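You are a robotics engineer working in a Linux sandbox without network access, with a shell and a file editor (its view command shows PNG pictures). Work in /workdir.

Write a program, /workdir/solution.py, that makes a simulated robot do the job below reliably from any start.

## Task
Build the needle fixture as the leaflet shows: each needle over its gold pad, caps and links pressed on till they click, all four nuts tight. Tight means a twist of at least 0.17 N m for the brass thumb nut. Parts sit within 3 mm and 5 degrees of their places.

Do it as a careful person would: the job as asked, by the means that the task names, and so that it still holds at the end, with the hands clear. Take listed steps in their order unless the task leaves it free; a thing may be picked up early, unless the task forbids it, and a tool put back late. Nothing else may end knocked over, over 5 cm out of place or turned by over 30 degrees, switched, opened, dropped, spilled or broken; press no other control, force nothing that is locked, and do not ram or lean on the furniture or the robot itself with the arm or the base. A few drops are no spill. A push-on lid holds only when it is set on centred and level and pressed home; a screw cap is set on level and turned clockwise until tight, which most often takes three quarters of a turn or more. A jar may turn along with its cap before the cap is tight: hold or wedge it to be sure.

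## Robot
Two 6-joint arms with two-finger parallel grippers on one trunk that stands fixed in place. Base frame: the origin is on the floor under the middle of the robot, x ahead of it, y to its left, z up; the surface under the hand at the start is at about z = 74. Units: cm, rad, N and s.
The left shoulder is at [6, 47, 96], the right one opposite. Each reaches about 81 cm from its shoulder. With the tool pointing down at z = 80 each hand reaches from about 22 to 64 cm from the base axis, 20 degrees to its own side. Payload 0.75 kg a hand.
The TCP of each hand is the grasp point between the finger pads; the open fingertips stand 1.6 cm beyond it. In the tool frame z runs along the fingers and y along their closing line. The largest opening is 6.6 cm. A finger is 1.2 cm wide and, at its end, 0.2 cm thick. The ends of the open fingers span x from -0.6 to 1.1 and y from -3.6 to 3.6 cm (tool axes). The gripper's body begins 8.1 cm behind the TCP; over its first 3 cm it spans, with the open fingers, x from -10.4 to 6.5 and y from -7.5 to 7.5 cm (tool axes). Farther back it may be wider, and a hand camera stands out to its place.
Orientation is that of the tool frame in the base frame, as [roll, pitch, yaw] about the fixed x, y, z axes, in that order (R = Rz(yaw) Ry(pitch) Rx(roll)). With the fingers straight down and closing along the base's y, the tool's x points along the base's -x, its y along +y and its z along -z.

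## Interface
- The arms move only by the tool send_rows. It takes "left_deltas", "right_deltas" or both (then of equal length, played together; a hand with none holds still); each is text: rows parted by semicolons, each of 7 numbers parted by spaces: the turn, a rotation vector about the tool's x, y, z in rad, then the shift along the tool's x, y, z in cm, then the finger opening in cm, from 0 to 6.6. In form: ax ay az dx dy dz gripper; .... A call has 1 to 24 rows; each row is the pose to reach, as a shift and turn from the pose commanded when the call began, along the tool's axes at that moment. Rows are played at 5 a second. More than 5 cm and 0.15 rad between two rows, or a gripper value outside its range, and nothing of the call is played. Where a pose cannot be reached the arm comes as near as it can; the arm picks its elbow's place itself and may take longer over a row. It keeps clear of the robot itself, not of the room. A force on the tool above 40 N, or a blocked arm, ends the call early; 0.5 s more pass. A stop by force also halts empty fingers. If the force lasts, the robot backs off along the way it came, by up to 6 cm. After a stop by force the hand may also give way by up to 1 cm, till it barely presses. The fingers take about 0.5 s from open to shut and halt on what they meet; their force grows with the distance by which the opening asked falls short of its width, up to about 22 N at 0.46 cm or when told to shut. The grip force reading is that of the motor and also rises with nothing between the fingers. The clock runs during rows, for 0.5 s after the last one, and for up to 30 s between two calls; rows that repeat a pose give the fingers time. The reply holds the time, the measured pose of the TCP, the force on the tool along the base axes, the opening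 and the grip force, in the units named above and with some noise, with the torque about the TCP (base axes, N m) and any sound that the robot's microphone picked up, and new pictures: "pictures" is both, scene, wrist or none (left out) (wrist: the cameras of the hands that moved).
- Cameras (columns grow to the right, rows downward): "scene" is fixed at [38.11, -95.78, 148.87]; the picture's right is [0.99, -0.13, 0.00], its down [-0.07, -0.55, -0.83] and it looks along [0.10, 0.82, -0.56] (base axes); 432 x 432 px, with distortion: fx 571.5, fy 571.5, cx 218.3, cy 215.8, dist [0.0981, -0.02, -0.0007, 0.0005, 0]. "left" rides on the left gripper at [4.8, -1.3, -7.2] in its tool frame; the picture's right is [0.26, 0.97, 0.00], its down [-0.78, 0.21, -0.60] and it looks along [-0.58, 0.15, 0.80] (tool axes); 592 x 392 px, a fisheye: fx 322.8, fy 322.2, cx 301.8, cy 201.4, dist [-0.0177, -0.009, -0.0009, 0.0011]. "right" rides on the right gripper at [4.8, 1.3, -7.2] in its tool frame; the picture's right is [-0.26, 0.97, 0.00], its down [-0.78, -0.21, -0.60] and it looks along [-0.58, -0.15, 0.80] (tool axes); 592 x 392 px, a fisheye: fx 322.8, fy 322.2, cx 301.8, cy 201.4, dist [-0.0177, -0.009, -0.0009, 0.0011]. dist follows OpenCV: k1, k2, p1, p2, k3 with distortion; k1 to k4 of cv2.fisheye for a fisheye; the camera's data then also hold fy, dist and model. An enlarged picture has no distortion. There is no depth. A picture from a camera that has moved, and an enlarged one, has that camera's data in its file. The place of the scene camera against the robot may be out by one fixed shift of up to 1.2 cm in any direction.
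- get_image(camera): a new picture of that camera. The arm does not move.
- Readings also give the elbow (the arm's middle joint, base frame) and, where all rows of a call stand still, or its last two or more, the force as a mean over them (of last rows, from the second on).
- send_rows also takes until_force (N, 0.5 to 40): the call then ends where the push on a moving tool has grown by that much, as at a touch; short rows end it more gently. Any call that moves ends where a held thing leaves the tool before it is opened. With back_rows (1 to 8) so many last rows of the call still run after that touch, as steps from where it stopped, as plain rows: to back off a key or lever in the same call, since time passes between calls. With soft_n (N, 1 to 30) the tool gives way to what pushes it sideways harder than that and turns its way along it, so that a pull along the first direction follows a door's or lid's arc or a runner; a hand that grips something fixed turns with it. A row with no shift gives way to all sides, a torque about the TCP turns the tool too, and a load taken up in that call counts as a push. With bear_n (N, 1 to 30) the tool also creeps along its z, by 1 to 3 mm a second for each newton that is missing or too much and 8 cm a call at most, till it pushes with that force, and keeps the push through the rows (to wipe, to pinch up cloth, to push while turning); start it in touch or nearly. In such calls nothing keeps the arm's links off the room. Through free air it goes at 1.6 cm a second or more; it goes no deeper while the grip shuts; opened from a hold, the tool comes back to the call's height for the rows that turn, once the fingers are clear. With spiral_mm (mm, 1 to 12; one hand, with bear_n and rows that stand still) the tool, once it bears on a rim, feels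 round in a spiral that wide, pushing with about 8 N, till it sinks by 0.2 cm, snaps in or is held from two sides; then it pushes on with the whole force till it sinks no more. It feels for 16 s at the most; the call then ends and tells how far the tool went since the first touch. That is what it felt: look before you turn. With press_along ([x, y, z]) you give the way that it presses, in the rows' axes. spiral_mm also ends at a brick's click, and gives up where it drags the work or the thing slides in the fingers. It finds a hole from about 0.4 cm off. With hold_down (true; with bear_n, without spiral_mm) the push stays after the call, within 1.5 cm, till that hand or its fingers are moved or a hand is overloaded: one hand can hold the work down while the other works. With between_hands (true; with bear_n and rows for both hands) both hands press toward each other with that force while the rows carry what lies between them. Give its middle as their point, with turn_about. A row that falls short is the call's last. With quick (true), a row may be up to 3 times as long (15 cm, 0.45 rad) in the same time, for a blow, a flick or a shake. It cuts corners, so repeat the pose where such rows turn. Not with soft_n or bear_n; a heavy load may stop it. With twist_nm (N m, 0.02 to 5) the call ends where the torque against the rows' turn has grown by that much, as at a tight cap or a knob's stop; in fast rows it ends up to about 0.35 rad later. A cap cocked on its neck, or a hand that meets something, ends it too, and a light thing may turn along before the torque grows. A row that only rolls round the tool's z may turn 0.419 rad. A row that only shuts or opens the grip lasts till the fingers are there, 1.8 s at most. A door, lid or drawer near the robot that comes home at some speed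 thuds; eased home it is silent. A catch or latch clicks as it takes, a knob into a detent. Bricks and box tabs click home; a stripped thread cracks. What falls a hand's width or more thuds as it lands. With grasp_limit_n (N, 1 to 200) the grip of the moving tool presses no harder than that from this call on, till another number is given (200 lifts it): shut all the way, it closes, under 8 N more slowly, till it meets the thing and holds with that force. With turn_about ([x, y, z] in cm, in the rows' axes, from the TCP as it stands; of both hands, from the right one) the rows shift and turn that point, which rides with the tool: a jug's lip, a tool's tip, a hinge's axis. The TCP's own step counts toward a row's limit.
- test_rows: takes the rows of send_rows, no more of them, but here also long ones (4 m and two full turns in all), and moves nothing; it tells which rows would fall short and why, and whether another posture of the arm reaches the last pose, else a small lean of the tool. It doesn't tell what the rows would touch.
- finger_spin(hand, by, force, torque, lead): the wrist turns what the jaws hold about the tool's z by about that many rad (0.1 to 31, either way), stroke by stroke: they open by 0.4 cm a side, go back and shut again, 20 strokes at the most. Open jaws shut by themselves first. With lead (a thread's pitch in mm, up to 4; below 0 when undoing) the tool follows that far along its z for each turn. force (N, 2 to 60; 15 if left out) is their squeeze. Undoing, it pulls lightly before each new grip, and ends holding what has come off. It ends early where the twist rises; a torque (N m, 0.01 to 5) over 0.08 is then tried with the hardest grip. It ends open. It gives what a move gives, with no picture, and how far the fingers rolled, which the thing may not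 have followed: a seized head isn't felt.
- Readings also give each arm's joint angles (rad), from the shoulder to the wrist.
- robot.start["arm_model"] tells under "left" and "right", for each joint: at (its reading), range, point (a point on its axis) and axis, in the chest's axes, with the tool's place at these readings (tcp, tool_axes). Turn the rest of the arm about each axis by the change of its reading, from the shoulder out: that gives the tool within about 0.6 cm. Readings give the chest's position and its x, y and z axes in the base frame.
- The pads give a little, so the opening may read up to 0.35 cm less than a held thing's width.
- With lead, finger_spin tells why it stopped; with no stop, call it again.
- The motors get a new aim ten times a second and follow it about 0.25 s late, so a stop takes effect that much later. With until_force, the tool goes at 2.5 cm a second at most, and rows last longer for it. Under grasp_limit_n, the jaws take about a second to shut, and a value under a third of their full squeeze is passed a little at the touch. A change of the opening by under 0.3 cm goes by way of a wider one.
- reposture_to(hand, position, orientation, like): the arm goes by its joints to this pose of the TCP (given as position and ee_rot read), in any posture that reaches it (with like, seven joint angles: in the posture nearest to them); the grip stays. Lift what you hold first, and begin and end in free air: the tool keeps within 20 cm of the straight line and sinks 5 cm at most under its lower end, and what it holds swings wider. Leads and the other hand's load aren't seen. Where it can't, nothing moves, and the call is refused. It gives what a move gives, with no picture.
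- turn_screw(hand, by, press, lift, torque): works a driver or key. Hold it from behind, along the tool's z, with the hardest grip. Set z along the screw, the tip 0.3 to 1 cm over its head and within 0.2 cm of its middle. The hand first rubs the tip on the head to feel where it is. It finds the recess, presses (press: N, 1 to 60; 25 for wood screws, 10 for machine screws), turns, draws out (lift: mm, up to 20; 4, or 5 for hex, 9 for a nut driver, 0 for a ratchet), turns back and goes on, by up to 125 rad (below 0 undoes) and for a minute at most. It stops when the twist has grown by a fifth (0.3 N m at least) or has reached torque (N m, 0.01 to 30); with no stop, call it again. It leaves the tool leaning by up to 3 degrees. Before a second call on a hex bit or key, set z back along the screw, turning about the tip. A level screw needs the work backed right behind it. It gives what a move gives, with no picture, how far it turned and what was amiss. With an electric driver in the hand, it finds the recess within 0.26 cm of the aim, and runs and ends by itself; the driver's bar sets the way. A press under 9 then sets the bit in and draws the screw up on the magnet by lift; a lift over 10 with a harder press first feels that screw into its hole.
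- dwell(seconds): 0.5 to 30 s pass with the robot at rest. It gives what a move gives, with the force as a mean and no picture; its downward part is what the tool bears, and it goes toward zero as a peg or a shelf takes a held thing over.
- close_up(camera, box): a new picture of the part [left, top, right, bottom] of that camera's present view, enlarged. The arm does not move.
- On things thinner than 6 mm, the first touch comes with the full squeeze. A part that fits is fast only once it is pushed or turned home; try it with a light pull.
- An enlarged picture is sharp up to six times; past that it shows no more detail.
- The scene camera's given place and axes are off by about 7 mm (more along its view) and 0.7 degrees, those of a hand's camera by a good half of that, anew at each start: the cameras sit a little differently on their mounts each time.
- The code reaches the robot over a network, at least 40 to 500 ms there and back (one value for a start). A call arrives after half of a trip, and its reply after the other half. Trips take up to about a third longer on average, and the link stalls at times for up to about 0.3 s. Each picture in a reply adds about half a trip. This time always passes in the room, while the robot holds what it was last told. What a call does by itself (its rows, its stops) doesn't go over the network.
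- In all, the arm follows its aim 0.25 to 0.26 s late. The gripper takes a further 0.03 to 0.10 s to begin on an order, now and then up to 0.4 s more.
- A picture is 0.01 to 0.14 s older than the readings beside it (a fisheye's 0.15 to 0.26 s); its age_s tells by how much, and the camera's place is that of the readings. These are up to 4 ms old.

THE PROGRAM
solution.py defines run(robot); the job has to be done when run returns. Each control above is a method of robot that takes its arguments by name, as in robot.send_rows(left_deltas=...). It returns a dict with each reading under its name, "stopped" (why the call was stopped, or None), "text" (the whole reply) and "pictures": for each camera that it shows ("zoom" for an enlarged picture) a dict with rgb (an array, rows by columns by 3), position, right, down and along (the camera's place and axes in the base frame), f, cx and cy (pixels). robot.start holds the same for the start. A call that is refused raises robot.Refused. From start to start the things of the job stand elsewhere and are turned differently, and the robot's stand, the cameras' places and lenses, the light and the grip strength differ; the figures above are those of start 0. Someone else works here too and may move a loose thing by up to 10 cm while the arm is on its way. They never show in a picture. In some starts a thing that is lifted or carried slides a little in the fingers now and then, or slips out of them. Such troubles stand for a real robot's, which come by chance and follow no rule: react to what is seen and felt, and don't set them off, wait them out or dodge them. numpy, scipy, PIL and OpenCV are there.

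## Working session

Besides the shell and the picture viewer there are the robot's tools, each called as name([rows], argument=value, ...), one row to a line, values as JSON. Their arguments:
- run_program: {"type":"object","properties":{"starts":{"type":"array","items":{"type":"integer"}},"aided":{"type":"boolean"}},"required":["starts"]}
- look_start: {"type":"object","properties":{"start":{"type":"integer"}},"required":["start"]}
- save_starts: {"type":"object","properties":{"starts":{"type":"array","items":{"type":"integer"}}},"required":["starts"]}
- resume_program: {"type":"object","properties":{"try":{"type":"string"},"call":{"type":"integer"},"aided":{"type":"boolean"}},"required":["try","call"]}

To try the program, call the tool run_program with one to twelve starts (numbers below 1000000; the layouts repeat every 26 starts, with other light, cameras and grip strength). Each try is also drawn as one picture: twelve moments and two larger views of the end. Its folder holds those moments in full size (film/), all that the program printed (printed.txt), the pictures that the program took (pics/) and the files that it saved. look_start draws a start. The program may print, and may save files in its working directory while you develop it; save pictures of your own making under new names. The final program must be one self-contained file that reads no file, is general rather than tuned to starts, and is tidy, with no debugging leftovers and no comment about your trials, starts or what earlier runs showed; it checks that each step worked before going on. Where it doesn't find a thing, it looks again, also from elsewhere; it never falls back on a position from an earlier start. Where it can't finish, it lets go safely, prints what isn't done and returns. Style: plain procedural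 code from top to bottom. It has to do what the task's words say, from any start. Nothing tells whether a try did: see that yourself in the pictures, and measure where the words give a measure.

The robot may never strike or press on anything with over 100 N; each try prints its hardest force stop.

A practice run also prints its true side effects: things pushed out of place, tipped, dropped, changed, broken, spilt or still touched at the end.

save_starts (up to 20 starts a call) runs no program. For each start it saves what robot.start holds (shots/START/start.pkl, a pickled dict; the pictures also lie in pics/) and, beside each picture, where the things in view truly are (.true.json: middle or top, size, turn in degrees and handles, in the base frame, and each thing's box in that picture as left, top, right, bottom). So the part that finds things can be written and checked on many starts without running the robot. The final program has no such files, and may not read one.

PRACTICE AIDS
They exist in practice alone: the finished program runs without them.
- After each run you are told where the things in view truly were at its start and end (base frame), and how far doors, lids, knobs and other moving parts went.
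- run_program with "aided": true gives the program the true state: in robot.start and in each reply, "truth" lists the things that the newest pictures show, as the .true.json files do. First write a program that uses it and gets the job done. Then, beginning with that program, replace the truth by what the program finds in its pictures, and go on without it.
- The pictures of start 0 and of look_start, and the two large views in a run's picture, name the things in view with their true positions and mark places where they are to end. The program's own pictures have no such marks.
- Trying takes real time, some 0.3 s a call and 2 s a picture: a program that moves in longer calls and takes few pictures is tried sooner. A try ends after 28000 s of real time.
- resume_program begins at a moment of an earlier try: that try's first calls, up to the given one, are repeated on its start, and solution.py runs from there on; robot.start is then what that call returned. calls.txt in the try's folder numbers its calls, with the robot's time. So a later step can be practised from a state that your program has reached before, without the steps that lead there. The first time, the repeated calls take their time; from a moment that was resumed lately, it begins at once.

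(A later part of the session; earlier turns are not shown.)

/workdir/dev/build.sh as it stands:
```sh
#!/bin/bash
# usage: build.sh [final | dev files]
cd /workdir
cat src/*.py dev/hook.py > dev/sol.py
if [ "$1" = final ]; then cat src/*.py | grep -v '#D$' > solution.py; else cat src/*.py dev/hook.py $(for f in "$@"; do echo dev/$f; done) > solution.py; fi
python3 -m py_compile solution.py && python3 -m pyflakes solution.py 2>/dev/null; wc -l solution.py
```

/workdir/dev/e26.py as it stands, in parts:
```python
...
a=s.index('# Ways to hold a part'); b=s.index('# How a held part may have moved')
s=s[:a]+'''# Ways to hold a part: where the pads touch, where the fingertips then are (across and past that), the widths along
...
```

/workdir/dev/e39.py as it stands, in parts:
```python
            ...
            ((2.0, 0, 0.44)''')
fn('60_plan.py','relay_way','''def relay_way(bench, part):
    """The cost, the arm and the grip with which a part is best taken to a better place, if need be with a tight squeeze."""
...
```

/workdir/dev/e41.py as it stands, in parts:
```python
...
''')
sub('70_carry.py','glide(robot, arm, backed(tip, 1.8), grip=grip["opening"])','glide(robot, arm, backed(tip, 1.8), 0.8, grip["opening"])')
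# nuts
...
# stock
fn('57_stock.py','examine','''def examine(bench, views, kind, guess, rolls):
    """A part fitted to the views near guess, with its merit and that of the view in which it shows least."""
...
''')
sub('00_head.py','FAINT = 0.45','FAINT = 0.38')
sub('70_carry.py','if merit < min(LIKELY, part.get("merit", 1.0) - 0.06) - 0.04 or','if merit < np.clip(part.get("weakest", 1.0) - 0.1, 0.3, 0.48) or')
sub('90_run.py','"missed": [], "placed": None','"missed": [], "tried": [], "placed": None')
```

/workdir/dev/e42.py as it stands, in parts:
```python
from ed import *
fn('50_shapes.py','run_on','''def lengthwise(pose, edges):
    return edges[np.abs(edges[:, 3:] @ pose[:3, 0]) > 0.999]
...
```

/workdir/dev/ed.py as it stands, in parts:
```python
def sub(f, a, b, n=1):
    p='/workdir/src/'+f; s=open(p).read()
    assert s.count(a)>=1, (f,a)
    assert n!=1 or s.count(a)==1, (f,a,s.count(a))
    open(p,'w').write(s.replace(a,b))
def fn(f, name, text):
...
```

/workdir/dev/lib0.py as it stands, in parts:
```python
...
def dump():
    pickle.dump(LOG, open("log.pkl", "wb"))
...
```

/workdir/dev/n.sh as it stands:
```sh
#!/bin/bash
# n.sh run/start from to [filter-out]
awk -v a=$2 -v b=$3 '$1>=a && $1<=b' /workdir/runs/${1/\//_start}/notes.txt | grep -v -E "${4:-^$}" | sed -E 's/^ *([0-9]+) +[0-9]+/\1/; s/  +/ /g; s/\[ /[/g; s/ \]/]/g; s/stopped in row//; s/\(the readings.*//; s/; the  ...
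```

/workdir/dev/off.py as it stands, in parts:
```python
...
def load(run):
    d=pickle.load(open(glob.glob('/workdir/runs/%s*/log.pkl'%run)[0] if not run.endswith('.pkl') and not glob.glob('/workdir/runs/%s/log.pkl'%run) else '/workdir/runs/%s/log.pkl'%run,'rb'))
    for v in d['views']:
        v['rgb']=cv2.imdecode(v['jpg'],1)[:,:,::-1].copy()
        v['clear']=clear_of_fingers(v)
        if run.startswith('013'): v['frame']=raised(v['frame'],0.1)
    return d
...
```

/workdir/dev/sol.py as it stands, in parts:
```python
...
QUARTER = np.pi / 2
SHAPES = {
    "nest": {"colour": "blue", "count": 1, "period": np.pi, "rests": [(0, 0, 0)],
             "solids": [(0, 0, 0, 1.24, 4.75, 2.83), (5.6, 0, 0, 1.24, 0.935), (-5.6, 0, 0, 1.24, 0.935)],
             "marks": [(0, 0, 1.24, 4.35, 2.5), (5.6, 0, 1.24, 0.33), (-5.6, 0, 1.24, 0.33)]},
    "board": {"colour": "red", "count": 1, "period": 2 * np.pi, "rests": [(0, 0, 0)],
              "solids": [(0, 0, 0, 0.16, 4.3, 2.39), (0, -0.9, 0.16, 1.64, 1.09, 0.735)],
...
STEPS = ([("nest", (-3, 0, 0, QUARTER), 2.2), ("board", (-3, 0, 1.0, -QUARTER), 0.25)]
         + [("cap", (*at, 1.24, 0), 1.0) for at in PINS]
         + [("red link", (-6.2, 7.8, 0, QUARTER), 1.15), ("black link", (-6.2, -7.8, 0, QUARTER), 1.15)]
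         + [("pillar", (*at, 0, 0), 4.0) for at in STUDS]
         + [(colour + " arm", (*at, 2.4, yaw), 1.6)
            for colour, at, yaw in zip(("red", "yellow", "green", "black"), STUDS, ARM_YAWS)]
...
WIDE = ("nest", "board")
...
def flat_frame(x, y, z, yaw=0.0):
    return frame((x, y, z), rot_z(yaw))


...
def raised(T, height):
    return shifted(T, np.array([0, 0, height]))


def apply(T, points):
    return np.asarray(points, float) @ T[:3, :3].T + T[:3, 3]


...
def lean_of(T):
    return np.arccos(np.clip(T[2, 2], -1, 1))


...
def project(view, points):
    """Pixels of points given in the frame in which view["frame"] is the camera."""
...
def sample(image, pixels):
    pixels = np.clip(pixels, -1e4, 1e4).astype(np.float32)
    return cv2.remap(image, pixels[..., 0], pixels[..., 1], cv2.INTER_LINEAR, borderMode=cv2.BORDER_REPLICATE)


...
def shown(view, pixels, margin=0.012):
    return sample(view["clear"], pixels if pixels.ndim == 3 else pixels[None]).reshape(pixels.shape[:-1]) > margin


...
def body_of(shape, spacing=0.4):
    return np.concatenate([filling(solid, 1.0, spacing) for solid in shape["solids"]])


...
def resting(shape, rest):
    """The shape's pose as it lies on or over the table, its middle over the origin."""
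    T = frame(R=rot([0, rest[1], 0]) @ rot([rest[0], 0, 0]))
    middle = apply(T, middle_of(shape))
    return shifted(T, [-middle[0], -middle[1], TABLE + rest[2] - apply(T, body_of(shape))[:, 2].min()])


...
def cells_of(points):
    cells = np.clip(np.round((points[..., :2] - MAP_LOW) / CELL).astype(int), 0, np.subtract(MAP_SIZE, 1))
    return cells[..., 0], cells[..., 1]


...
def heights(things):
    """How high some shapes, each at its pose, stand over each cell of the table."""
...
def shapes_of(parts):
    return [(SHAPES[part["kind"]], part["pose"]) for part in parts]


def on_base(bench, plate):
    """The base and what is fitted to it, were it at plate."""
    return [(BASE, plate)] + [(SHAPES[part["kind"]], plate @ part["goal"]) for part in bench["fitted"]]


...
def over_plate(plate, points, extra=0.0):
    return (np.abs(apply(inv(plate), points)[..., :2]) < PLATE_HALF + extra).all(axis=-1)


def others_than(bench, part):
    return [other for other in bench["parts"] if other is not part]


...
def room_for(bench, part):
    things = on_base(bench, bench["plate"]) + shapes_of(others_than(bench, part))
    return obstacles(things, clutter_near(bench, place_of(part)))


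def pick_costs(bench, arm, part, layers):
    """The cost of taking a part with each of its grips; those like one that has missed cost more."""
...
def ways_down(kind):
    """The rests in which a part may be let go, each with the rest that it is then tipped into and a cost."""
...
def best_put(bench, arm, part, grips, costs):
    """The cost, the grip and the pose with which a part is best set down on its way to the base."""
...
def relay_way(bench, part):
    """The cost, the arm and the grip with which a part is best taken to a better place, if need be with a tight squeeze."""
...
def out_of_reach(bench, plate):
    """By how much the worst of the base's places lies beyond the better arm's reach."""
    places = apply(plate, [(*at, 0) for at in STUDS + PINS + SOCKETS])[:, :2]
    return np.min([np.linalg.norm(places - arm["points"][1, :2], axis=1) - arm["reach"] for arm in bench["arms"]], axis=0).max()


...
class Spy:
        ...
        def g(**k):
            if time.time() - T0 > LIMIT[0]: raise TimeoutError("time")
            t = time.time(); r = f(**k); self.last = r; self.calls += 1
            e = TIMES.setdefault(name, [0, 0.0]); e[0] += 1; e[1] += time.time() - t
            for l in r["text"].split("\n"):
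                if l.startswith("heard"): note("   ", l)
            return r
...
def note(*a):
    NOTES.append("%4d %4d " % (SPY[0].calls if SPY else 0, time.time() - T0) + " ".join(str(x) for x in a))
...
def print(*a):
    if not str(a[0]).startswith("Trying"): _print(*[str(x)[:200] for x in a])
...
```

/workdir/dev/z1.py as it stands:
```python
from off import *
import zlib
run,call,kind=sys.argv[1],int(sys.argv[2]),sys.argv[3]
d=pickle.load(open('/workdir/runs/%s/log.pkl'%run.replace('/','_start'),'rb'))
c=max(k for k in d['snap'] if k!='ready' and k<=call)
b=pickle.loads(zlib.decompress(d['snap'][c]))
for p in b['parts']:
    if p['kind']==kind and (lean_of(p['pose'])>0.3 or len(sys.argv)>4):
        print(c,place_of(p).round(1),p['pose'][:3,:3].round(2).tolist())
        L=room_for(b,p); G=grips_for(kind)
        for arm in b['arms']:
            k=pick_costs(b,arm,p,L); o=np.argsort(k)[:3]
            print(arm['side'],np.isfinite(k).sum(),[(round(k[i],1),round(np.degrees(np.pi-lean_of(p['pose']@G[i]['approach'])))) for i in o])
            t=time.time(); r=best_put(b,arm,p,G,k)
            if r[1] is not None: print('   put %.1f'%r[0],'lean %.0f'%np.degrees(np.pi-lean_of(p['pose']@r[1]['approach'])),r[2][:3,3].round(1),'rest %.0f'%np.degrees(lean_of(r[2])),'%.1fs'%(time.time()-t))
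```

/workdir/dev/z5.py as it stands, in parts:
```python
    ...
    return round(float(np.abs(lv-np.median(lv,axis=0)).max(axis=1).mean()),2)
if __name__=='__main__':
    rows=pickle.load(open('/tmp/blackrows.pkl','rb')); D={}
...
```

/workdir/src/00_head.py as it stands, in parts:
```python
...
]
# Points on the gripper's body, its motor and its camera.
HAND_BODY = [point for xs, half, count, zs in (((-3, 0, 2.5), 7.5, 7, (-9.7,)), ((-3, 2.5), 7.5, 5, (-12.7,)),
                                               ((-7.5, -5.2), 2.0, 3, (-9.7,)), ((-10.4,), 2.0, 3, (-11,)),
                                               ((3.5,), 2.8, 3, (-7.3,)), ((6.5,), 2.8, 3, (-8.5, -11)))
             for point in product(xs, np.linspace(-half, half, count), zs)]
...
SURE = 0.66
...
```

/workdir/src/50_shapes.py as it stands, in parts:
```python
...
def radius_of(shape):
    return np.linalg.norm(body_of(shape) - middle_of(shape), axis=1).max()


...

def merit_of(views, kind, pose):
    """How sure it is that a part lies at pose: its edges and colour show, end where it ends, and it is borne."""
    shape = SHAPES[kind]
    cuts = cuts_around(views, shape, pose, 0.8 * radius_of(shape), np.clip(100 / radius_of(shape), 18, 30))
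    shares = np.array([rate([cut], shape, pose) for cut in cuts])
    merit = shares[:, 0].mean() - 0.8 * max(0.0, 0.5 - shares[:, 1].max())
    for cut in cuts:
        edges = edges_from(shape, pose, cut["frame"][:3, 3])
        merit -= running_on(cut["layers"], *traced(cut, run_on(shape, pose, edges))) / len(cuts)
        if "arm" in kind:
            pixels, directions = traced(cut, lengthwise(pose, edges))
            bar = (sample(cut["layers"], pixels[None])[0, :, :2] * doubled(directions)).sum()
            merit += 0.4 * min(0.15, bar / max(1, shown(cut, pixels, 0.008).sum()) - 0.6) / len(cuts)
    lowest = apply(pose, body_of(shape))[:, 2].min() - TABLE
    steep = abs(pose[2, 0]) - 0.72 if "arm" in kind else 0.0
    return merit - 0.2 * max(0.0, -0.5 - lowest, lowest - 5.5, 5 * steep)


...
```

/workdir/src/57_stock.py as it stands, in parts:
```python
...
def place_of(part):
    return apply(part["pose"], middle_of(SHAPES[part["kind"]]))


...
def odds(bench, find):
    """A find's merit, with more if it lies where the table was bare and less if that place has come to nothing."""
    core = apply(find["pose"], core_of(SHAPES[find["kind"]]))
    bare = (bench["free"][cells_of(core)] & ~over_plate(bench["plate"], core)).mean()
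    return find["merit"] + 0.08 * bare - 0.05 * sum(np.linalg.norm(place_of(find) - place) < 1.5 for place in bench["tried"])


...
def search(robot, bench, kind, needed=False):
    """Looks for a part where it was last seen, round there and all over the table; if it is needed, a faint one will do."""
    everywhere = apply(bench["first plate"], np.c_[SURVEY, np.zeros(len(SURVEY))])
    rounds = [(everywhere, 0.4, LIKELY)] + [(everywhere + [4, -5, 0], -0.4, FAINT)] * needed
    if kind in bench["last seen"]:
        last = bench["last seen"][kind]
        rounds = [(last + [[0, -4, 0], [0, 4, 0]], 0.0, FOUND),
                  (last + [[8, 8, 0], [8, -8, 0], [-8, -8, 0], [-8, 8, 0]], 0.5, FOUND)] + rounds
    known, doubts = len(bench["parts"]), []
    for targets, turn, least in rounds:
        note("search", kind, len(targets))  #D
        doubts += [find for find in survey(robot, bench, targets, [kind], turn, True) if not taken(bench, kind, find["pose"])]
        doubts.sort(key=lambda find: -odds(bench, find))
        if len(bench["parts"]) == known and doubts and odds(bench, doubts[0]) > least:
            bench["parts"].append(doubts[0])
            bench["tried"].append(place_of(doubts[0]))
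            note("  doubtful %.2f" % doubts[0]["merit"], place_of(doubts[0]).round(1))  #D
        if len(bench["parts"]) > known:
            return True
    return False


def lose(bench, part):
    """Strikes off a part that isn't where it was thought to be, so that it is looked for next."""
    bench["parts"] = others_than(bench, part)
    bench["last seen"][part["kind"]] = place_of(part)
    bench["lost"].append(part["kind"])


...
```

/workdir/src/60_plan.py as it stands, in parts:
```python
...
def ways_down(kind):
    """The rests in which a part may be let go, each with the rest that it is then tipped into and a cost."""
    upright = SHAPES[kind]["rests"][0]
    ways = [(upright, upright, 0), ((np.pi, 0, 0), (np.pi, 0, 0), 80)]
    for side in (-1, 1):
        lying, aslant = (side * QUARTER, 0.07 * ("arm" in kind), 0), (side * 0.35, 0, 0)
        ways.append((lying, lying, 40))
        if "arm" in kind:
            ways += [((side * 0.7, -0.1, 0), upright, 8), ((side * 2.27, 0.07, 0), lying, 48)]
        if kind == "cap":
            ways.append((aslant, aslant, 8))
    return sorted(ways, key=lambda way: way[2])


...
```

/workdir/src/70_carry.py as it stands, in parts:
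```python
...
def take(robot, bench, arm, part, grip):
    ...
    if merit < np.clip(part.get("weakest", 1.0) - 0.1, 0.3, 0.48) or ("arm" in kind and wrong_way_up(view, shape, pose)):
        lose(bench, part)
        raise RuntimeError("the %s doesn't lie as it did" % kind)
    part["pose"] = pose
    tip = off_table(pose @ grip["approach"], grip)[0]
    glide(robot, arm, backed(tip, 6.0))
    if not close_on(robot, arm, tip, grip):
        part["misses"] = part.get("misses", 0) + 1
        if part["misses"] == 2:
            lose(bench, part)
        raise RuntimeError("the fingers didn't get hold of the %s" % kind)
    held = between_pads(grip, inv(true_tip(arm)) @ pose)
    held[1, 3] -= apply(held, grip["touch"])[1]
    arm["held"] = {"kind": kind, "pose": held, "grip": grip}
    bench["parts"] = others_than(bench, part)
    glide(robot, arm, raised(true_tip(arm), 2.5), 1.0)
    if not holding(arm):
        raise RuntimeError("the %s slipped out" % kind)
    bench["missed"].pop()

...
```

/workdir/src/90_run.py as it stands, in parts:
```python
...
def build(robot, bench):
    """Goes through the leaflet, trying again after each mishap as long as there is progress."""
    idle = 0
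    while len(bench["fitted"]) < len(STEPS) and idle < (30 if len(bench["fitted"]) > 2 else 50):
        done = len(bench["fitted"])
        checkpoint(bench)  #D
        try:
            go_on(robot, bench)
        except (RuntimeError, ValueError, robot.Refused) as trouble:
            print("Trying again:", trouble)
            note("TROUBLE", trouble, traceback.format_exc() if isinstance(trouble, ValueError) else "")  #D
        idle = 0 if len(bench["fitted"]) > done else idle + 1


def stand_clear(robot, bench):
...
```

```bash
cd /workdir/dev; W=140 ./n.sh 025/37 425 520 "dots"; W=140 ./n.sh 025/27 540 600 "dots|settle"
```

```text
425 check #117 0.72 [0.06 0.06 0.] [0. -0. 0.] truth [5.19 2.43 1.2] [5.2 7.26 1.2]
425 FITTED pillar True
425 direct pillar 1.0
425 take pillar right [32.6 3.5 75.2] lean 9 x 0.0 w 1.58 span 1.58 cost 0.0
428 seen #118 0.85 [0.13 0.06 -0.] [0. 0. 0.]
431 at grip [-0.02 -0.02 -0.05]
432 shut 1.41 of 1.58
435 in hand #119 [0.62 0.64 0.64 0.53] w 1.41 [-0.11 -0.01 -0.18 -0. -0.1 0.]
437 settle [-0. 0.01 0.01]
438 settle [0. -0.01 -0.03]
439 in hand #120 [0.65 0.62 0.64 0.53] w 1.41 [-0.11 -0.01 -0.18 -0. -0.1 0.]
439 off [-0.02 0.02 4.47]
440 sink to 3.40 [-0. 0.02 3.51] w 1.41 F [-6. -4. 1.] Mz 0.01 
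441 sink to 2.70 [-0.04 0.01 2.56] w 1.41 F [-0. -0. 0.] Mz 0.02 
442 sink to -0.05 [0.22 -0.01 0.99] w 1.41 F [-4. -5. 18.] Mz 0.07 
446 check #121 -0.00 [0.04 0.09 0.] [0. 0. -0.] truth [5.19 2.43 1.2] [5.25 -2.28 3.6] [5.2 7.26 1.2]
448 check #122 0.06 [0.11 0.09 0.] [0. 0. -0.] truth [5.19 2.43 1.2] [5.25 -2.28 3.6] [5.2 7.26 1.2]
450 check #123 -0.16 [0.04 0.1 -0.] [-0. 0. 0.] truth [5.19 2.43 1.2] [5.25 -2.28 3.6] [5.2 7.26 1.2]
450 TROUBLE the pillar isn't in place 
450 search pillar 2
460 inspect pillar 0.39 -> 0.82 odds 0.82 [43.5 -15. 78.7] lean 2
460 direct pillar 1.5
460 take pillar right [43.5 -15. 78.7] lean 7 x 0.0 w 1.58 span 1.58 cost 0.0
463 seen #130 0.82 [0.01 -0.13 -0.05] [-0.1 -0.1 0.]
466 at grip [0.22 0.14 -0.2]
467 shut 0.52 of 1.58
469 TROUBLE the fingers didn't get hold of the pillar 
469 direct pillar 1.6
469 take pillar right [43.5 -15.1 78.6] lean 7 x 0.0 w 1.58 span 1.58 cost 0.0
472 seen #131 0.57 [-0.28 -0.77 -0.04] [0.3 0.5 -0.]
475 at grip [0.01 0.01 0.01]
476 shut 0.03 of 1.58
478 TROUBLE the fingers didn't get hold of the pillar 
478 search pillar 2
484 direct pillar 1.5
484 take pillar right [43.4 -15.1 76.3] lean 10 x 0.0 w 1.58 span 1.58 cost 0.0
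486 seen #136 0.90 [0.03 -0.01 -0.01] [0.5 -0.4 -0.]
489 at grip [0.06 -0.03 -0.05]
490 shut 1.46 of 1.58
493 in hand #137 [0.7 0.67 0.66 0.54] w 1.46 [0. -0.02 -0.12 -0. -0. 0.]
495 settle [-0.17 -0.03 -0.08]
496 settle [0.14 -0.07 0.09]
498 settle [-0.06 -0.03 -0.13]
499 settle [-0.04 0.02 0.07]
500 in hand #138 [0.67 0.61 0.61 0.49] w 1.46 [0.01 -0.02 -0.12 0. -0. 0.]
500 off [0.02 0. 4.35]
501 sink to 3.40 [-0.06 -0.01 3.33] w 1.46 F [-0. 0. 2.] Mz 0.03 
502 sink to 2.70 [-0.04 -0.04 2.61] w 1.46 F [1. 0. 0.] Mz 0.08 
503 sink to -0.05 [-0.01 -0.02 0.01] w 1.43 F [6. 3. 4.] Mz 0.05 
507 check #139 0.70 [0.01 0.02 -0.] [-0. -0. 0.] truth [5.21 2.33 1.2] [5.19 -2.5 1.2] [5.22 7.16 1.2]
507 FITTED pillar True
507 direct pillar inf
507 relay cost 8.5
507 take pillar right [65.7 -10.7 75.2] lean 34 x 0.0 w 1.58 span 1.58 cost 5.0
510 seen #140 0.85 [-0.03 -0.07 0.] [-0. 0. -0.]
513 at grip [-0.12 -0.04 -0.04]
514 shut 1.48 of 1.58
515 put pillar [52.8 -15.5 74.] lean 0 cost 1.9
517 in hand #141 [0.78 0.74 0.73 0.6] w 1.48 [-0.1 0.02 -0.03 0. 0.2 -0.]
518 down [-0.02 -0.06 0.]
520 direct pillar 0.7
520 take pillar right [52.8 -15.4 75.2] lean 0 x 0.0 w 1.58 span 1.58 cost 0.0
540 sink to 3.40 [0.17 0.13 4.22] w 1.49 F [-7. -6. 9.] Mz -0.06 
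542 in hand #146 [0.7 0.67 0.66 0.61] w 1.49 [0.21 0.03 -0.26 -0. 0.2 0.]
549 in hand #147 [0.61 0.56 0.57 0.47] w 1.49 [0.21 0.02 -0.26 -0. 0.2 0.]
549 off [-0.06 0.05 4.49]
550 sink to 3.40 [0.16 0.22 4.18] w 1.49 F [-2. -2. 10.] Mz 0.02 
551 wiggled [0.3 0.46 4.14] w 1.47 F [2. 3. 4.] Mz -0.06 
553 in hand #148 [0.35 0.32 0.3 0.54] w 1.47 [0.18 0.03 -0.25 -0. 8.9 0.]
560 in hand #149 [0.68 0.66 0.66 0.55] w 1.47 [0.17 0.03 -0.25 -0. 8.9 0.]
560 off [-0.21 0.01 4.46]
564 in hand #150 [0.65 0.64 0.63 0.51] w 1.47 [0.18 0.03 -0.25 -0. 8.9 0.]
564 off [-0.14 -0.04 4.37]
565 sink to 3.40 [0.28 0.17 4.12] w 1.45 F [-7. -4. 8.] Mz -0.08 
566 wiggled [0.37 0.36 4.06] w 1.41 F [6. 3. 4.] Mz 0.18 
568 in hand #151 [0.46 0.46 0.46 0.57] w 1.41 [0.16 0.05 -0.26 0. 17.5 -0.]
572 in hand #152 [0.72 0.68 0.68 0.57] w 1.40 [0.15 0.04 -0.26 -0. 17.5 -0.]
572 off [0.04 -0.07 4.46]
573 sink to 3.40 [0.29 0.18 4.12] w 1.40 F [-0. -2. 8.] Mz 0.18 
574 wiggled [0.36 0.24 4.1] w 1.40 F [4. 1. 2.] Mz 0.12 
575 TROUBLE the pillar won't go in 
576 put pillar [48. -19.5 74.] lean 0 cost 1.3
579 in hand #153 [0.73 0.65 0.66 0.6] w 1.39 [0.16 0.05 -0.26 -0. 17.5 -0.]
580 down [-0.17 -0.08 -0.1]
582 direct pillar 1.0
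582 take pillar right [48.2 -19.4 75.2] lean 9 x 0.0 w 1.58 span 1.58 cost 0.0
584 seen #154 0.87 [0.19 -0.09 -0.] [0. 0. 0.]
587 at grip [-0.06 0.02 0.06]
588 shut 1.45 of 1.58
592 in hand #155 [0.69 0.69 0.71 0.59] w 1.45 [0.02 0.03 -0.26 0. 0.2 0.]
596 in hand #156 [0.75 0.67 0.67 0.56] w 1.45 [0.03 0.01 -0.26 0. 0.2 0.]
596 off [0.01 -0.08 4.38]
597 sink to 3.40 [-0.01 0.19 3.42] w 1.45 F [2. 2. 0.] Mz 0.06 
598 sink to 2.70 [0.08 0.11 2.71] w 1.45 F [4. 3. 6.] Mz 0.09 
599 sink to -0.05 [0.1 0.24 0.28] w 1.42 F [-6. -3. 5.] Mz -0.03 
```

```bash
cd /workdir/dev; cat ed.py; cat > e43.py <<'EOF'
from ed import *
sub('60_plan.py','''    upright = SHAPES[kind]["rests"][0]
    ways = [(upright, upright, 0), ((np.pi, 0, 0), (np.pi, 0, 0), 80)]
''','''    upright, *others = SHAPES[kind]["rests"]
    ways = [(upright, upright, 0), ((np.pi, 0, 0), (np.pi, 0, 0), 80)]
    if not SHAPES[kind]["period"]:
        ways.append((others[0], others[0], 25))
''')
sub('50_shapes.py','''def merit_of(views, kind, pose):''','''def gleam(view, shape, pose):
    """What an arm's needle adds to its merit where it is seen from the side: a thin line, bright against anything dark."""
    foot = np.array([shape["solids"][2][0], 0, 0])
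    way = apply(inv(pose), view["frame"][:3, 3]) - foot
    side = np.cross(way, [0, 0, 1]) / np.linalg.norm(way)
    across, down = np.mgrid[-0.5:0.51:0.05, 0.3:1.01:0.1][..., None]
    pixels = project(view, apply(pose, (foot + across * side - down * [0, 0, 1]).reshape(-1, 3)))
    if np.linalg.norm(side) < 0.85 or not shown(view, pixels).all():
        return 0.0
    level = np.log(sample(view["rgb"], pixels[None])[0] + 10.0).mean(axis=1).reshape(len(across), -1)
    steps = np.array([level[5:-5] - level[:-10], level[5:-5] - level[10:]])
    bright, dark = [np.median((sign * steps).min(axis=0), axis=1).max() for sign in (1, -1)]
    return np.interp(max(bright, min(dark, 0.2)), [0.0, 0.1, 0.27, 0.8], [-0.12, 0.0, 0.0, 0.18])


def merit_of(views, kind, pose):''')
sub('50_shapes.py','''            merit += 0.4 * min(0.15, bar / max(1, shown(cut, pixels, 0.008).sum()) - 0.6) / len(cuts)
''','''            merit += (0.4 * min(0.15, bar / max(1, shown(cut, pixels, 0.008).sum()) - 0.6) + gleam(cut, shape, pose)) / len(cuts)
''')
sub('57_stock.py','''    return find["merit"] + 0.08 * bare - 0.05 * sum(np.linalg.norm(place_of(find) - place) < 1.5 for place in bench["tried"])
''','''    near = max(1.5, radius_of(SHAPES[find["kind"]]))
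    tries = sum(kind == find["kind"] and np.linalg.norm(place_of(find) - place) < near for kind, place in bench["tried"])
    return find["merit"] + 0.08 * bare - 0.05 * tries
''')
sub('57_stock.py','''bench["tried"].append(place_of(doubts[0]))''','''bench["tried"].append((kind, place_of(doubts[0])))''')
sub('70_carry.py','''        if part["misses"] == 2:
            lose(bench, part)
''','''        if part["misses"] == 2:
            bench["tried"] += [(kind, place_of(part))] * (merit < SURE)
            lose(bench, part)
''')
sub('90_run.py','''            print("Trying again:", trouble)
            note("TROUBLE"''','''            print("Trying again:", trouble)
            if "force" in str(trouble):
                bench["missed"] += bench["missed"][-1:] * 3
                idle += 3
            note("TROUBLE"''')
sub('00_head.py','''# Points on the gripper's body, its motor and its camera.
HAND_BODY = [point for xs, half, count, zs in (((-3, 0, 2.5), 7.5, 7, (-9.7,)), ((-3, 2.5), 7.5, 5, (-12.7,)),
                                               ((-7.5, -5.2), 2.0, 3, (-9.7,)), ((-10.4,), 2.0, 3, (-11,)),
                                               ((3.5,), 2.8, 3, (-7.3,)), ((6.5,), 2.8, 3, (-8.5, -11)))''','''# Points on the gripper's body, its motor and its camera, and on their way in.
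HAND_BODY = [point for xs, half, count, zs in (((-3, 0, 2.5), 7.5, 7, (-9.7,)), ((-3, 2.5), 7.5, 5, (-12.7, -17.7)),
                                               ((-7.5, -5.2), 2.0, 3, (-9.7,)), ((-10.4,), 2.0, 3, (-11, -18)),
                                               ((3.5,), 2.8, 3, (-7.3,)), ((6.5,), 2.8, 3, (-8.5, -11, -16.5)))''')
EOF
python3 e43.py; ./build.sh; grep -n HAND_BODY ../src/*.py | cut -c1-120; python3 z1.py 025/39 335 pillar; ANY=1 python3 b1.py black_arm 025/69 024/43 023/17 025/40
```

```text
def sub(f, a, b, n=1):
    p='/workdir/src/'+f; s=open(p).read()
    assert s.count(a)>=1, (f,a)
    assert n!=1 or s.count(a)==1, (f,a,s.count(a))
    open(p,'w').write(s.replace(a,b))
def fn(f, name, text):
    import re
    p='/workdir/src/'+f; s=open(p).read()
    m=re.search(r'^(@cache\n)?def %s\(.*?(?=\n\n\n|\Z)' % name, s, re.S|re.M)
    assert m, name
    new=text.strip('\n')
    end=m.end()
    if not new: s=s[:m.start()].rstrip('\n')+('\n\n\n' if not s[:m.start()].rstrip('\n').split('\n')[-1].startswith('# --') else '\n\n')+s[end:].lstrip('\n')
    else: s=s[:m.start()]+new+s[end:]
    open(p,'w').write(s.rstrip('\n')+'\n')
2570 solution.py
../src/00_head.py:32:HAND_BODY = [point for xs, half, count, zs in (((-3, 0, 2.5), 7.5, 7, (-9.7,)), ((-3, 2.5), 7.5, 5,
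../src/60_plan.py:39:    still = np.zeros(len(HAND_BODY))
../src/60_plan.py:40:    return (np.r_[finger, finger * [1, -1, 1], HAND_BODY], np.r_[0.5 - outer, outer - 0.5, still], 
../src/60_plan.py:52:    fingers, body = slice(-len(HAND_BODY)), slice(-len(HAND_BODY), None)
335 [56.4 -8.2 74.8] [[0.0, 0.83, 0.56], [-0.0, 0.56, -0.83], [-1.0, 0.0, 0.0]]
right 43 [(np.float64(7.3), 20), (np.float64(7.4), 20), (np.float64(7.4), 20)]
   put 49.9 lean 20 [ 48.4 -25.8  74.8] rest 90 1.0s
left 0 [(np.float64(inf), 133), (np.float64(inf), 133), (np.float64(inf), 133)]
25/69 MISSING (0.68 no views, off 0.2) (0.48 no views, off 22.6) (0.34 off 33.9 -> 0.46 off 34.1) (0.35 off 19.3 -> 0.24 off 18.5) doubt 0.61 off 0.2 doubt 0.46 off 22.6 doubt 0.48 off 34.1 doubt 0.36 off 19.3 89s
24/43 ok 0.80 off 0.19 lean 84  70s
23/17 ok 0.71 off 0.14 lean 90  66s
25/40 ok 0.77 off 0.16 lean 2  21s
```

```bash
cd /workdir/dev; cat > z6.py <<'EOF'
from off import *
import zlib, multiprocessing as mp, sol
def snaps(f):
    d=pickle.load(open(f,'rb')); return {c:pickle.loads(zlib.decompress(s)) for c,s in d['snap'].items() if c!='ready' and c%3==0}
def rests_of(kind):
    r=list(SHAPES[kind]['rests'])
    if 'arm' in kind: return [r[0],(QUARTER,0.07,0),(-QUARTER,0.07,0),(np.pi,0,0)]
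    if kind=='board': return r
    return r
def one(arg):
    f,seed,N,where=arg; rng=np.random.default_rng(seed); S=snaps(f); out=[]
    for _ in range(N):
        for _ in range(200):
            c=rng.choice(list(S)); b=S[c]
            if not b['parts'] or b['placed'] or len(b['fitted'])>=18: continue
            b=copy.deepcopy(b); b['tried']=[]
            nxt=STEPS[len(b['fitted'])][0]
            cand=[p for p in b['parts'] if (p['kind']==nxt if where=='plate' else p['kind'] not in WIDE)]
            if not cand or (where=='plate' and (nxt in WIDE or out_of_reach(b,b['plate'])>0.6)): continue
            p=cand[rng.integers(len(cand))]; kind=p['kind']; shape=SHAPES[kind]; R=rests_of(kind); rest=R[rng.integers(len(R))]
            if where=='near': at=place_of(p)[:2]+rng.normal(size=2)*2.5
            elif where=='any': at=np.array([rng.uniform(28,68),rng.uniform(-35,35)])
            else:
                goal=STEPS[len(b['fitted'])][1]; at=apply(b['plate'],[goal[0],goal[1],0])[:2]+rng.normal(size=2)*3
            T=flat_frame(*at,0,rng.uniform(-np.pi,np.pi))@resting(shape,rest)
            H=heights(on_base(b,b['plate'])+shapes_of(others_than(b,p))); body=apply(T,body_of(shape,0.2)); h=H[cells_of(body)]
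            if where=='plate' and over_plate(b['plate'],np.r_[at,75]):
                if h.max()>1.15 and (h.min()<h.max()-0.3 or h.max()>3): continue
                T=raised(T,h.max())
            elif h.max()>0 or not (b['free'][cells_of(body)]).all(): continue
            p['pose']=T; break
        else: continue
        t=time.time(); cost,arm,grip=relay_way(b,p)
        pick=min(pick_costs(b,a,p,room_for(b,p)).min() for a in b['arms'])
        far=min(np.linalg.norm(place_of(p)[:2]-a['points'][1,:2]) for a in b['arms'])
        out.append(dict(f=f,c=c,kind=kind,rest=tuple(np.round(rest,1).tolist()),pose=T,cost=cost,pick=pick,far=far,rel=apply(inv(b['plate']),place_of(p)),i=[q is p for q in b['parts']].index(True)))
    return out
if __name__=='__main__':
    where,N=sys.argv[1],int(sys.argv[2])
    fs=[f for g in sys.argv[3:] for f in sorted(glob.glob('/workdir/runs/%s/log.pkl'%g.replace('/','_start')))]
    with mp.Pool(2) as p: res=[x for r in p.imap(one,[(f,i,N,where) for i,f in enumerate(fs)]) for x in r]
    pickle.dump(res,open('/tmp/stress_%s.pkl'%where,'wb'))
    keys=sorted({(r['kind'].split()[-1],r['rest']) for r in res})
    for k in keys:
        c=np.array([r['cost'] for r in res if (r['kind'].split()[-1],r['rest'])==k]); print(k,len(c),'inf',np.isinf(c).sum(),'costs',np.sort(c[np.isfinite(c)]).round(0).astype(int)[-12:])
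    for r in res:
        if not np.isfinite(r['cost']) or r['pick']>22: print(r['f'].split('/')[-2],r['c'],r['kind'],r['rest'],r['pose'][:3,3].round(1),'rel',r['rel'].round(1),'far %.0f pick %.1f cost %.0f'%(r['far'],r['pick'],r['cost']))
EOF
time timeout 570 python3 z6.py near 22 '025/*' 2>&1 | cut -c1-170
```

```text
('arm', (-1.6, 0.1, 0.0)) 13 inf 1 costs [18 19 21 22 23 24 28 28 71 77 78 82]
('arm', (0.0, -0.2, 0.0)) 10 inf 0 costs [1 1 1 2 2 2 2 3 4 5]
('arm', (1.6, 0.1, 0.0)) 3 inf 0 costs [18 19 33]
('arm', (3.1, 0.0, 0.0)) 14 inf 0 costs [ 91  91  92  95  97 102 110 117 133 138 145 153]
('cap', (0, 0, 0)) 2 inf 0 costs [0 0]
('cap', (0.0, 2.0, 0.0)) 2 inf 0 costs [60 60]
('cap', (0.0, 3.1, 0.0)) 7 inf 0 costs [60 61 61 61 61 62 62]
('link', (0, 0, 0)) 10 inf 0 costs [0 0 0 0 1 1 1 1 1 3]
('link', (1.6, 0.0, 0.0)) 3 inf 1 costs [63 67]
('link', (3.1, 0.0, 0.0)) 6 inf 0 costs [ 80  90 100 107 112 115]
('nut', (0, 0, 0)) 51 inf 0 costs [ 8  9  9 10 11 16 19 29 30 31 31 36]
('nut', (0.0, 1.6, 0.0)) 46 inf 0 costs [45 45 45 45 46 46 47 48 51 52 55 92]
('nut', (0.0, 3.1, 0.0)) 51 inf 0 costs [112 112 112 113 113 113 113 113 114 114 122 132]
('pillar', (0, 0, 0)) 28 inf 0 costs [ 4  6  6  6  9  9 17 20 25 27 28 30]
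('pillar', (0.0, 1.6, 0.0)) 18 inf 2 costs [12 13 29 35 39 45 45 46 48 48 51 54]
025_start27 147 pillar (0.0, 1.6, 0.0) [ 63.4 -11.1  74.8] rel [  6.9 -19.4  -0.3] far 67 pick 33.2 cost 54
025_start27 633 nut (0.0, 3.1, 0.0) [ 68.7 -15.5  75.8] rel [30.2  1.5 -0.2] far 70 pick 43.4 cost 122
025_start35 300 pillar (0.0, 1.6, 0.0) [64.1 -7.3 74.8] rel [25.8 -5.3 -0.3] far 71 pick inf cost inf
025_start36 204 red link (1.6, 0.0, 0.0) [32.  13.5 74.5] rel [-24.5  14.   -0.6] far 43 pick inf cost inf
025_start37 192 pillar (0.0, 1.6, 0.0) [ 67.6 -10.7  74.8] rel [ 11.7 -13.7  -0.3] far 71 pick inf cost inf
025_start39 102 black arm (3.1, 0.0, 0.0) [70.2 29.  74.9] rel [16.6 24.6 -0.1] far 68 pick 22.4 cost 133
025_start39 102 black link (1.6, 0.0, 0.0) [44.5  0.5 74.5] rel [-9.9 -6.1 -0.6] far 60 pick inf cost 67
025_start39 465 black arm (3.1, 0.0, 0.0) [68.8 29.9 74.9] rel [14.3 26.1 -0.1] far 66 pick 25.7 cost 145
025_start45 612 green arm (-1.6, 0.1, 0.0) [75.8 25.7 74.9] rel [18.  49.  -0.4] far 76 pick inf cost inf
025_start45 612 green arm (3.1, 0.0, 0.0) [71.3 17.6 74.9] rel [16.  43.8 -0.1] far 73 pick 41.8 cost 153
025_start59 768 nut (0.0, 3.1, 0.0) [ 69.9 -25.7  75.8] rel [29.9 -0.2 -0.2] far 67 pick 22.1 cost 132
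025_start59 768 nut (0.0, 1.6, 0.0) [ 72.4 -25.6  75.2] rel [33.1  0.9  0.1] far 71 pick 49.0 cost 92
025_start59 708 nut (0.0, 1.6, 0.0) [ 73.2 -26.1  75.2] rel [32.2  0.9  0.1] far 70 pick 32.9 cost 36
real	5m7.287s
user	9m6.651s
sys	0m31.446s
```

```bash
cd /workdir/dev; cat > z7.py <<'EOF'
from off import *
import zlib, multiprocessing as mp, sol
def chain(r):
    d=pickle.load(open(r['f'],'rb')); b=pickle.loads(zlib.decompress(d['snap'][r['c']])); b['tried']=[]; b['missed']=[]
    p=b['parts'][r['i']]; p['pose']=r['pose']; kind=p['kind']; shape=SHAPES[kind]; log=[]
    for n in range(6):
        cost,arm,grip=relay_way(b,p)
        if grip is None: log.append('NO WAY'); break
        c2,_,pose=best_put(b,arm,p,np.array([grip]),np.zeros(1))
        if pose is None: log.append('NO ROOM'); break
        rest,outcome,extra=min(ways_down(kind),key=lambda w:np.linalg.norm(resting(shape,w[0])[2,:3]-pose[2,:3]))
        log.append('%.0f(g%.0f l%.0f>%s)'%(cost,grip['cost'],np.degrees(np.pi-lean_of(p['pose']@grip['approach'])),np.round(rest[:2],1).tolist()))
        if extra<20: log.append('UP'); break
        if not shape['period'] and abs(outcome[0])==QUARTER: outcome=shape['rests'][1]
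        p['pose']=pose@inv(resting(shape,rest))@resting(shape,outcome)
    return '%s %s %s far %.0f: %s'%(r['f'].split('/')[-2][-2:],kind,r['rest'],r['far'],' '.join(log))
if __name__=='__main__':
    res=pickle.load(open('/tmp/stress_%s.pkl'%sys.argv[1],'rb')); groups={}
    for r in res:
        if np.isfinite(r['cost']) and r['cost']>24 and r['rest'][:2]!=(0,0): groups.setdefault((r['kind'].split()[-1],r['rest']),[]).append(r)
    with mp.Pool(2) as p:
        for s in p.imap(chain,[r for k in sorted(groups) for r in groups[k][:int(sys.argv[2])]]): print(s,flush=True)
EOF
time timeout 570 python3 z7.py near 4 2>&1 | cut -c1-220
```

```text
30 yellow arm (-1.6, 0.1, 0.0) far 44: 29(g13 l5>[-0.7, -0.1]) UP
31 yellow arm (-1.6, 0.1, 0.0) far 53: 22(g5 l21>[-0.7, -0.1]) UP
35 yellow arm (-1.6, 0.1, 0.0) far 59: 82(g7 l13>[-1.6, 0.1]) 32(g5 l4>[-0.7, -0.1]) UP
37 black arm (-1.6, 0.1, 0.0) far 53: 29(g13 l5>[-0.7, -0.1]) UP
37 black arm (1.6, 0.1, 0.0) far 47: 32(g12 l15>[0.7, -0.1]) UP
26 green arm (3.1, 0.0, 0.0) far 55: 89(g6 l0>[-2.3, 0.1]) 20(g5 l13>[-0.7, -0.1]) UP
26 yellow arm (3.1, 0.0, 0.0) far 58: 91(g7 l0>[2.3, 0.1]) 21(g6 l4>[0.7, -0.1]) UP
27 green arm (3.1, 0.0, 0.0) far 57: 91(g6 l0>[2.3, 0.1]) 19(g5 l4>[0.7, -0.1]) UP
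37 black arm (3.1, 0.0, 0.0) far 43: 90(g6 l9>[2.3, 0.1]) 18(g5 l13>[0.7, -0.1]) UP
39 cap (0.0, 2.0, 0.0) far 49: 60(g7 l9>[0.0, 2.0]) 59(g7 l3>[0.0, 2.0]) 59(g7 l5>[0.0, 2.0]) 60(g7 l18>[0.0, 2.0]) 60(g7 l19>[0.0, 2.0]) 59(g7 l3>[0.0, 2.0])
39 cap (0.0, 2.0, 0.0) far 53: 59(g7 l9>[0.0, 2.0]) 62(g7 l9>[0.0, 2.0]) 60(g7 l10>[0.0, 2.0]) 60(g7 l5>[0.0, 2.0]) 60(g7 l18>[0.0, 2.0]) 60(g7 l18>[0.0, 2.0])
27 cap (0.0, 3.1, 0.0) far 46: 62(g7 l34>[0.0, 2.0]) 59(g7 l3>[0.0, 2.0]) 59(g7 l3>[0.0, 2.0]) 59(g7 l3>[0.0, 2.0]) 59(g7 l3>[0.0, 2.0]) 59(g7 l3>[0.0, 2.0])
30 cap (0.0, 3.1, 0.0) far 50: 61(g7 l34>[0.0, 2.0]) 59(g7 l9>[0.0, 2.0]) 59(g7 l3>[0.0, 2.0]) 59(g7 l5>[0.0, 2.0]) 60(g7 l14>[0.0, 2.0]) 59(g7 l5>[0.0, 2.0])
31 cap (0.0, 3.1, 0.0) far 35: 61(g7 l34>[0.0, 2.0]) 59(g7 l15>[0.0, 2.0]) 58(g7 l10>[0.0, 2.0]) 59(g7 l5>[0.0, 2.0]) 58(g7 l3>[0.0, 2.0]) 59(g7 l18>[0.0, 2.0])
35 cap (0.0, 3.1, 0.0) far 55: 61(g7 l25>[0.0, 2.0]) 59(g7 l3>[0.0, 2.0]) 59(g7 l5>[0.0, 2.0]) 59(g7 l5>[0.0, 2.0]) 59(g7 l5>[0.0, 2.0]) 59(g7 l3>[0.0, 2.0])
39 black link (1.6, 0.0, 0.0) far 60: 67(g7 l22>[1.6, 0.0]) 11(g6 l38>[0, 0]) UP
39 red link (1.6, 0.0, 0.0) far 44: 63(g6 l5>[1.6, 0.0]) 10(g6 l47>[0, 0]) UP
26 black link (3.1, 0.0, 0.0) far 44: 92(g6 l42>[1.6, 0.0]) 11(g6 l47>[0, 0]) UP
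31 black link (3.1, 0.0, 0.0) far 36: 100(g6 l42>[1.6, 0.0]) 10(g6 l47>[0, 0]) UP
35 black link (3.1, 0.0, 0.0) far 54: 110(g6 l42>[-1.6, 0.0]) 20(g6 l47>[0, 0]) UP
36 black link (3.1, 0.0, 0.0) far 48: 112(g6 l0>[3.1, 0.0]) 111(g6 l0>[3.1, 0.0]) 111(g6 l0>[3.1, 0.0]) 111(g6 l0>[3.1, 0.0]) 65(g6 l42>[1.6, 0.0]) 10(g6 l38>[0, 0]) UP
26 nut (0.0, 1.6, 0.0) far 36: 45(g5 l4>[0.0, 1.6]) 8(g5 l47>[0, 0]) UP
26 nut (0.0, 1.6, 0.0) far 50: 45(g5 l5>[0.0, 1.6]) 9(g5 l47>[0, 0]) UP
26 nut (0.0, 1.6, 0.0) far 58: 48(g6 l29>[0.0, 1.6]) 9(g5 l40>[0, 0]) UP
27 nut (0.0, 1.6, 0.0) far 63: 35(g5 l47>[0, 0]) UP
26 nut (0.0, 3.1, 0.0) far 34: 73(g10 l42>[1.6, 0.0]) 16(g11 l42>[0, 0]) UP
26 nut (0.0, 3.1, 0.0) far 46: 67(g5 l42>[1.6, 0.0]) 45(g5 l4>[0.0, 1.6]) 9(g5 l48>[0, 0]) UP
26 nut (0.0, 3.1, 0.0) far 33: 51(g5 l42>[0.0, 1.6]) 9(g5 l38>[0, 0]) UP
26 nut (0.0, 3.1, 0.0) far 34: 56(g5 l42>[0.0, 1.6]) 9(g5 l47>[0, 0]) UP
26 pillar (0.0, 1.6, 0.0) far 50: 46(g5 l5>[0.0, 1.6]) 11(g5 l47>[0, 0]) UP
27 pillar (0.0, 1.6, 0.0) far 67: 54(g11 l38>[0, 0]) UP
27 pillar (0.0, 1.6, 0.0) far 65: 29(g15 l47>[0, 0]) UP
30 pillar (0.0, 1.6, 0.0) far 53: 37(g6 l38>[0, 0]) UP
real	1m33.746s
user	2m46.876s
sys	0m11.429s
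```

```bash
cd /workdir/dev; cat > e44.py <<'EOF'
from ed import *
fn('60_plan.py','ways_down','''def ways_down(kind):
    """The rests in which a part may be let go, each with the rest that it is then tipped into and a cost."""
    upright, *others = SHAPES[kind]["rests"]
    ways = [(upright, upright, 0), ((np.pi, 0, 0), (np.pi, 0, 0), 80)]
    if not SHAPES[kind]["period"]:
        ways += [(others[0], others[0], 25)] + [((0, 0.6, 0), (0, 0.6, 0), 8)] * (kind == "cap")
    for side in (-1, 1) * (SHAPES[kind]["period"] > 0):
        lying = (side * QUARTER, 0.07 * ("arm" in kind), 0)
        ways.append((lying, lying, 40))
        if "arm" in kind:
            ways += [((side * 0.7, -0.1, 0), upright, 8), ((side * 2.27, 0.07, 0), lying, 48)]
    return sorted(ways, key=lambda way: way[2])
''')
EOF
python3 e44.py; ./build.sh;  time timeout 570 python3 z7.py near 4 2>&1 | grep -v "arm\|link" | cut -c1-220
```

```text
2568 solution.py
39 cap (0.0, 2.0, 0.0) far 49: 59(g7 l3>[0.0, 2.0]) 22(g7 l49>[0.0, 0.6]) UP
39 cap (0.0, 2.0, 0.0) far 53: 21(g7 l41>[0.0, 0.6]) UP
27 cap (0.0, 3.1, 0.0) far 46: 63(g7 l34>[0.0, 2.0]) 20(g7 l41>[0.0, 0.6]) UP
30 cap (0.0, 3.1, 0.0) far 50: 61(g7 l34>[0.0, 2.0]) 60(g7 l9>[0.0, 2.0]) 60(g7 l9>[0.0, 2.0]) 59(g7 l9>[0.0, 2.0]) 20(g7 l31>[0.0, 0.6]) UP
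31 cap (0.0, 3.1, 0.0) far 35: 61(g7 l34>[0.0, 2.0]) 20(g7 l40>[0.0, 0.6]) UP
35 cap (0.0, 3.1, 0.0) far 55: 61(g7 l34>[0.0, 2.0]) 57(g7 l40>[0.0, 0.6]) UP
26 nut (0.0, 1.6, 0.0) far 36: 45(g5 l4>[0.0, 1.6]) 9(g5 l47>[0, 0]) UP
26 nut (0.0, 1.6, 0.0) far 50: 45(g5 l5>[0.0, 1.6]) 9(g5 l47>[0, 0]) UP
26 nut (0.0, 1.6, 0.0) far 58: 48(g6 l32>[0.0, 1.6]) 9(g5 l47>[0, 0]) UP
27 nut (0.0, 1.6, 0.0) far 63: 36(g5 l38>[0, 0]) UP
26 nut (0.0, 3.1, 0.0) far 34: 113(g5 l0>[3.1, 0.0]) 112(g5 l0>[3.1, 0.0]) 112(g5 l0>[3.1, 0.0]) 52(g5 l42>[0.0, 1.6]) 9(g5 l47>[0, 0]) UP
26 nut (0.0, 3.1, 0.0) far 46: 112(g5 l8>[3.1, 0.0]) 111(g5 l0>[3.1, 0.0]) 111(g5 l0>[3.1, 0.0]) 111(g5 l0>[3.1, 0.0]) 111(g5 l0>[3.1, 0.0]) 61(g11 l42>[0.0, 1.6])
26 nut (0.0, 3.1, 0.0) far 33: 50(g5 l42>[0.0, 1.6]) 9(g5 l47>[0, 0]) UP
26 nut (0.0, 3.1, 0.0) far 34: 52(g5 l42>[0.0, 1.6]) 9(g5 l47>[0, 0]) UP
26 pillar (0.0, 1.6, 0.0) far 50: 45(g5 l5>[0.0, 1.6]) 12(g5 l47>[0, 0]) UP
27 pillar (0.0, 1.6, 0.0) far 67: 54(g11 l38>[0, 0]) UP
27 pillar (0.0, 1.6, 0.0) far 65: 29(g15 l47>[0, 0]) UP
30 pillar (0.0, 1.6, 0.0) far 53: 36(g5 l47>[0, 0]) UP
real	1m24.708s
user	2m32.109s
sys	0m9.384s
```

```bash
cd /workdir/dev; time timeout 570 python3 z6.py plate 14 '025/*' 2>&1 | cut -c1-170
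```

```text
('arm', (-1.6, 0.1, 0.0)) 10 inf 0 costs [18 18 19 19 20 21 24 24 26 31]
('arm', (0.0, -0.2, 0.0)) 14 inf 0 costs [ 1  1  1  1  1  2  4  4  8 11 15 17]
('arm', (1.6, 0.1, 0.0)) 11 inf 0 costs [18 18 19 22 22 23 25 29 51 76 91]
('arm', (3.1, 0.0, 0.0)) 9 inf 0 costs [ 83  84  85  88  91  92 102 105 119]
('cap', (0, 0, 0)) 4 inf 0 costs [1 1 1 1]
('cap', (0.0, 2.0, 0.0)) 5 inf 0 costs [19 21 22 36 59]
('cap', (0.0, 3.1, 0.0)) 7 inf 0 costs [59 61 61 61 63 63 63]
('link', (0, 0, 0)) 2 inf 0 costs [1 2]
('link', (1.6, 0.0, 0.0)) 2 inf 0 costs [21 64]
('link', (3.1, 0.0, 0.0)) 5 inf 0 costs [ 73 114 115 115 116]
('nut', (0, 0, 0)) 16 inf 0 costs [1 1 1 1 1 3 3 4 6 6 7 8]
('nut', (0.0, 1.6, 0.0)) 11 inf 0 costs [ 9 12 12 14 18 46 46 47 48 49 53]
('nut', (0.0, 3.1, 0.0)) 20 inf 6 costs [112 112 112 112 112 112 112 113 114 118 119 122]
('pillar', (0, 0, 0)) 18 inf 0 costs [2 2 3 3 3 3 3 4 4 4 4 5]
('pillar', (0.0, 1.6, 0.0)) 20 inf 0 costs [41 45 45 46 48 48 48 48 49 50 54 55]
025_start26 324 black link (3.1, 0.0, 0.0) [ 36.1 -27.3  77. ] rel [ -6.2 -12.1   0.4] far 36 pick inf cost 116
025_start26 363 pillar (0.0, 1.6, 0.0) [ 45.5 -13.4  75.9] rel [1.1 4.1 0.8] far 53 pick inf cost 34
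025_start27 783 nut (0.0, 3.1, 0.0) [45.4 -7.4 77. ] rel [5.9 4.9 0.9] far 56 pick inf cost inf
025_start30 564 yellow arm (1.6, 0.1, 0.0) [ 41.7 -12.5  76. ] rel [ 4.8 -0.1  0.7] far 51 pick inf cost 91
025_start30 831 nut (0.0, 3.1, 0.0) [ 39.  -19.5  77. ] rel [ 0.7 -7.   0.9] far 43 pick inf cost inf
025_start31 738 nut (0.0, 3.1, 0.0) [ 47.9 -10.8  77. ] rel [5.9 4.8 0.9] far 55 pick inf cost inf
025_start35 801 nut (0.0, 1.6, 0.0) [40.9 -5.  76.3] rel [ 3.7 -0.2  1.2] far 55 pick inf cost 53
025_start36 798 nut (0.0, 3.1, 0.0) [ 42.6 -23.4  77. ] rel [ 1.8 -7.7  0.9] far 44 pick inf cost inf
025_start37 450 pillar (0.0, 1.6, 0.0) [ 42.5 -11.   75.9] rel [4.1 0.5 0.8] far 51 pick inf cost 12
025_start45 489 pillar (0.0, 1.6, 0.0) [ 49.9 -15.3  75.9] rel [7.3 1.6 0.8] far 53 pick inf cost 55
025_start59 780 nut (0.0, 1.6, 0.0) [ 41.8 -21.9  76.3] rel [ 2.5 -7.8  1.2] far 43 pick inf cost 18
025_start59 708 nut (0.0, 3.1, 0.0) [ 46.2 -16.3  77. ] rel [ 4.4 -0.2  0.9] far 51 pick inf cost inf
025_start59 768 nut (0.0, 3.1, 0.0) [ 41.9 -22.9  77. ] rel [ 2.8 -7.8  0.9] far 43 pick inf cost inf
025_start69 669 green arm (1.6, 0.1, 0.0) [ 51.5 -27.7  76. ] rel [ 3.8 -4.9  0.7] far 48 pick inf cost 29
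real	3m23.786s
user	5m58.667s
sys	0m19.458s
```

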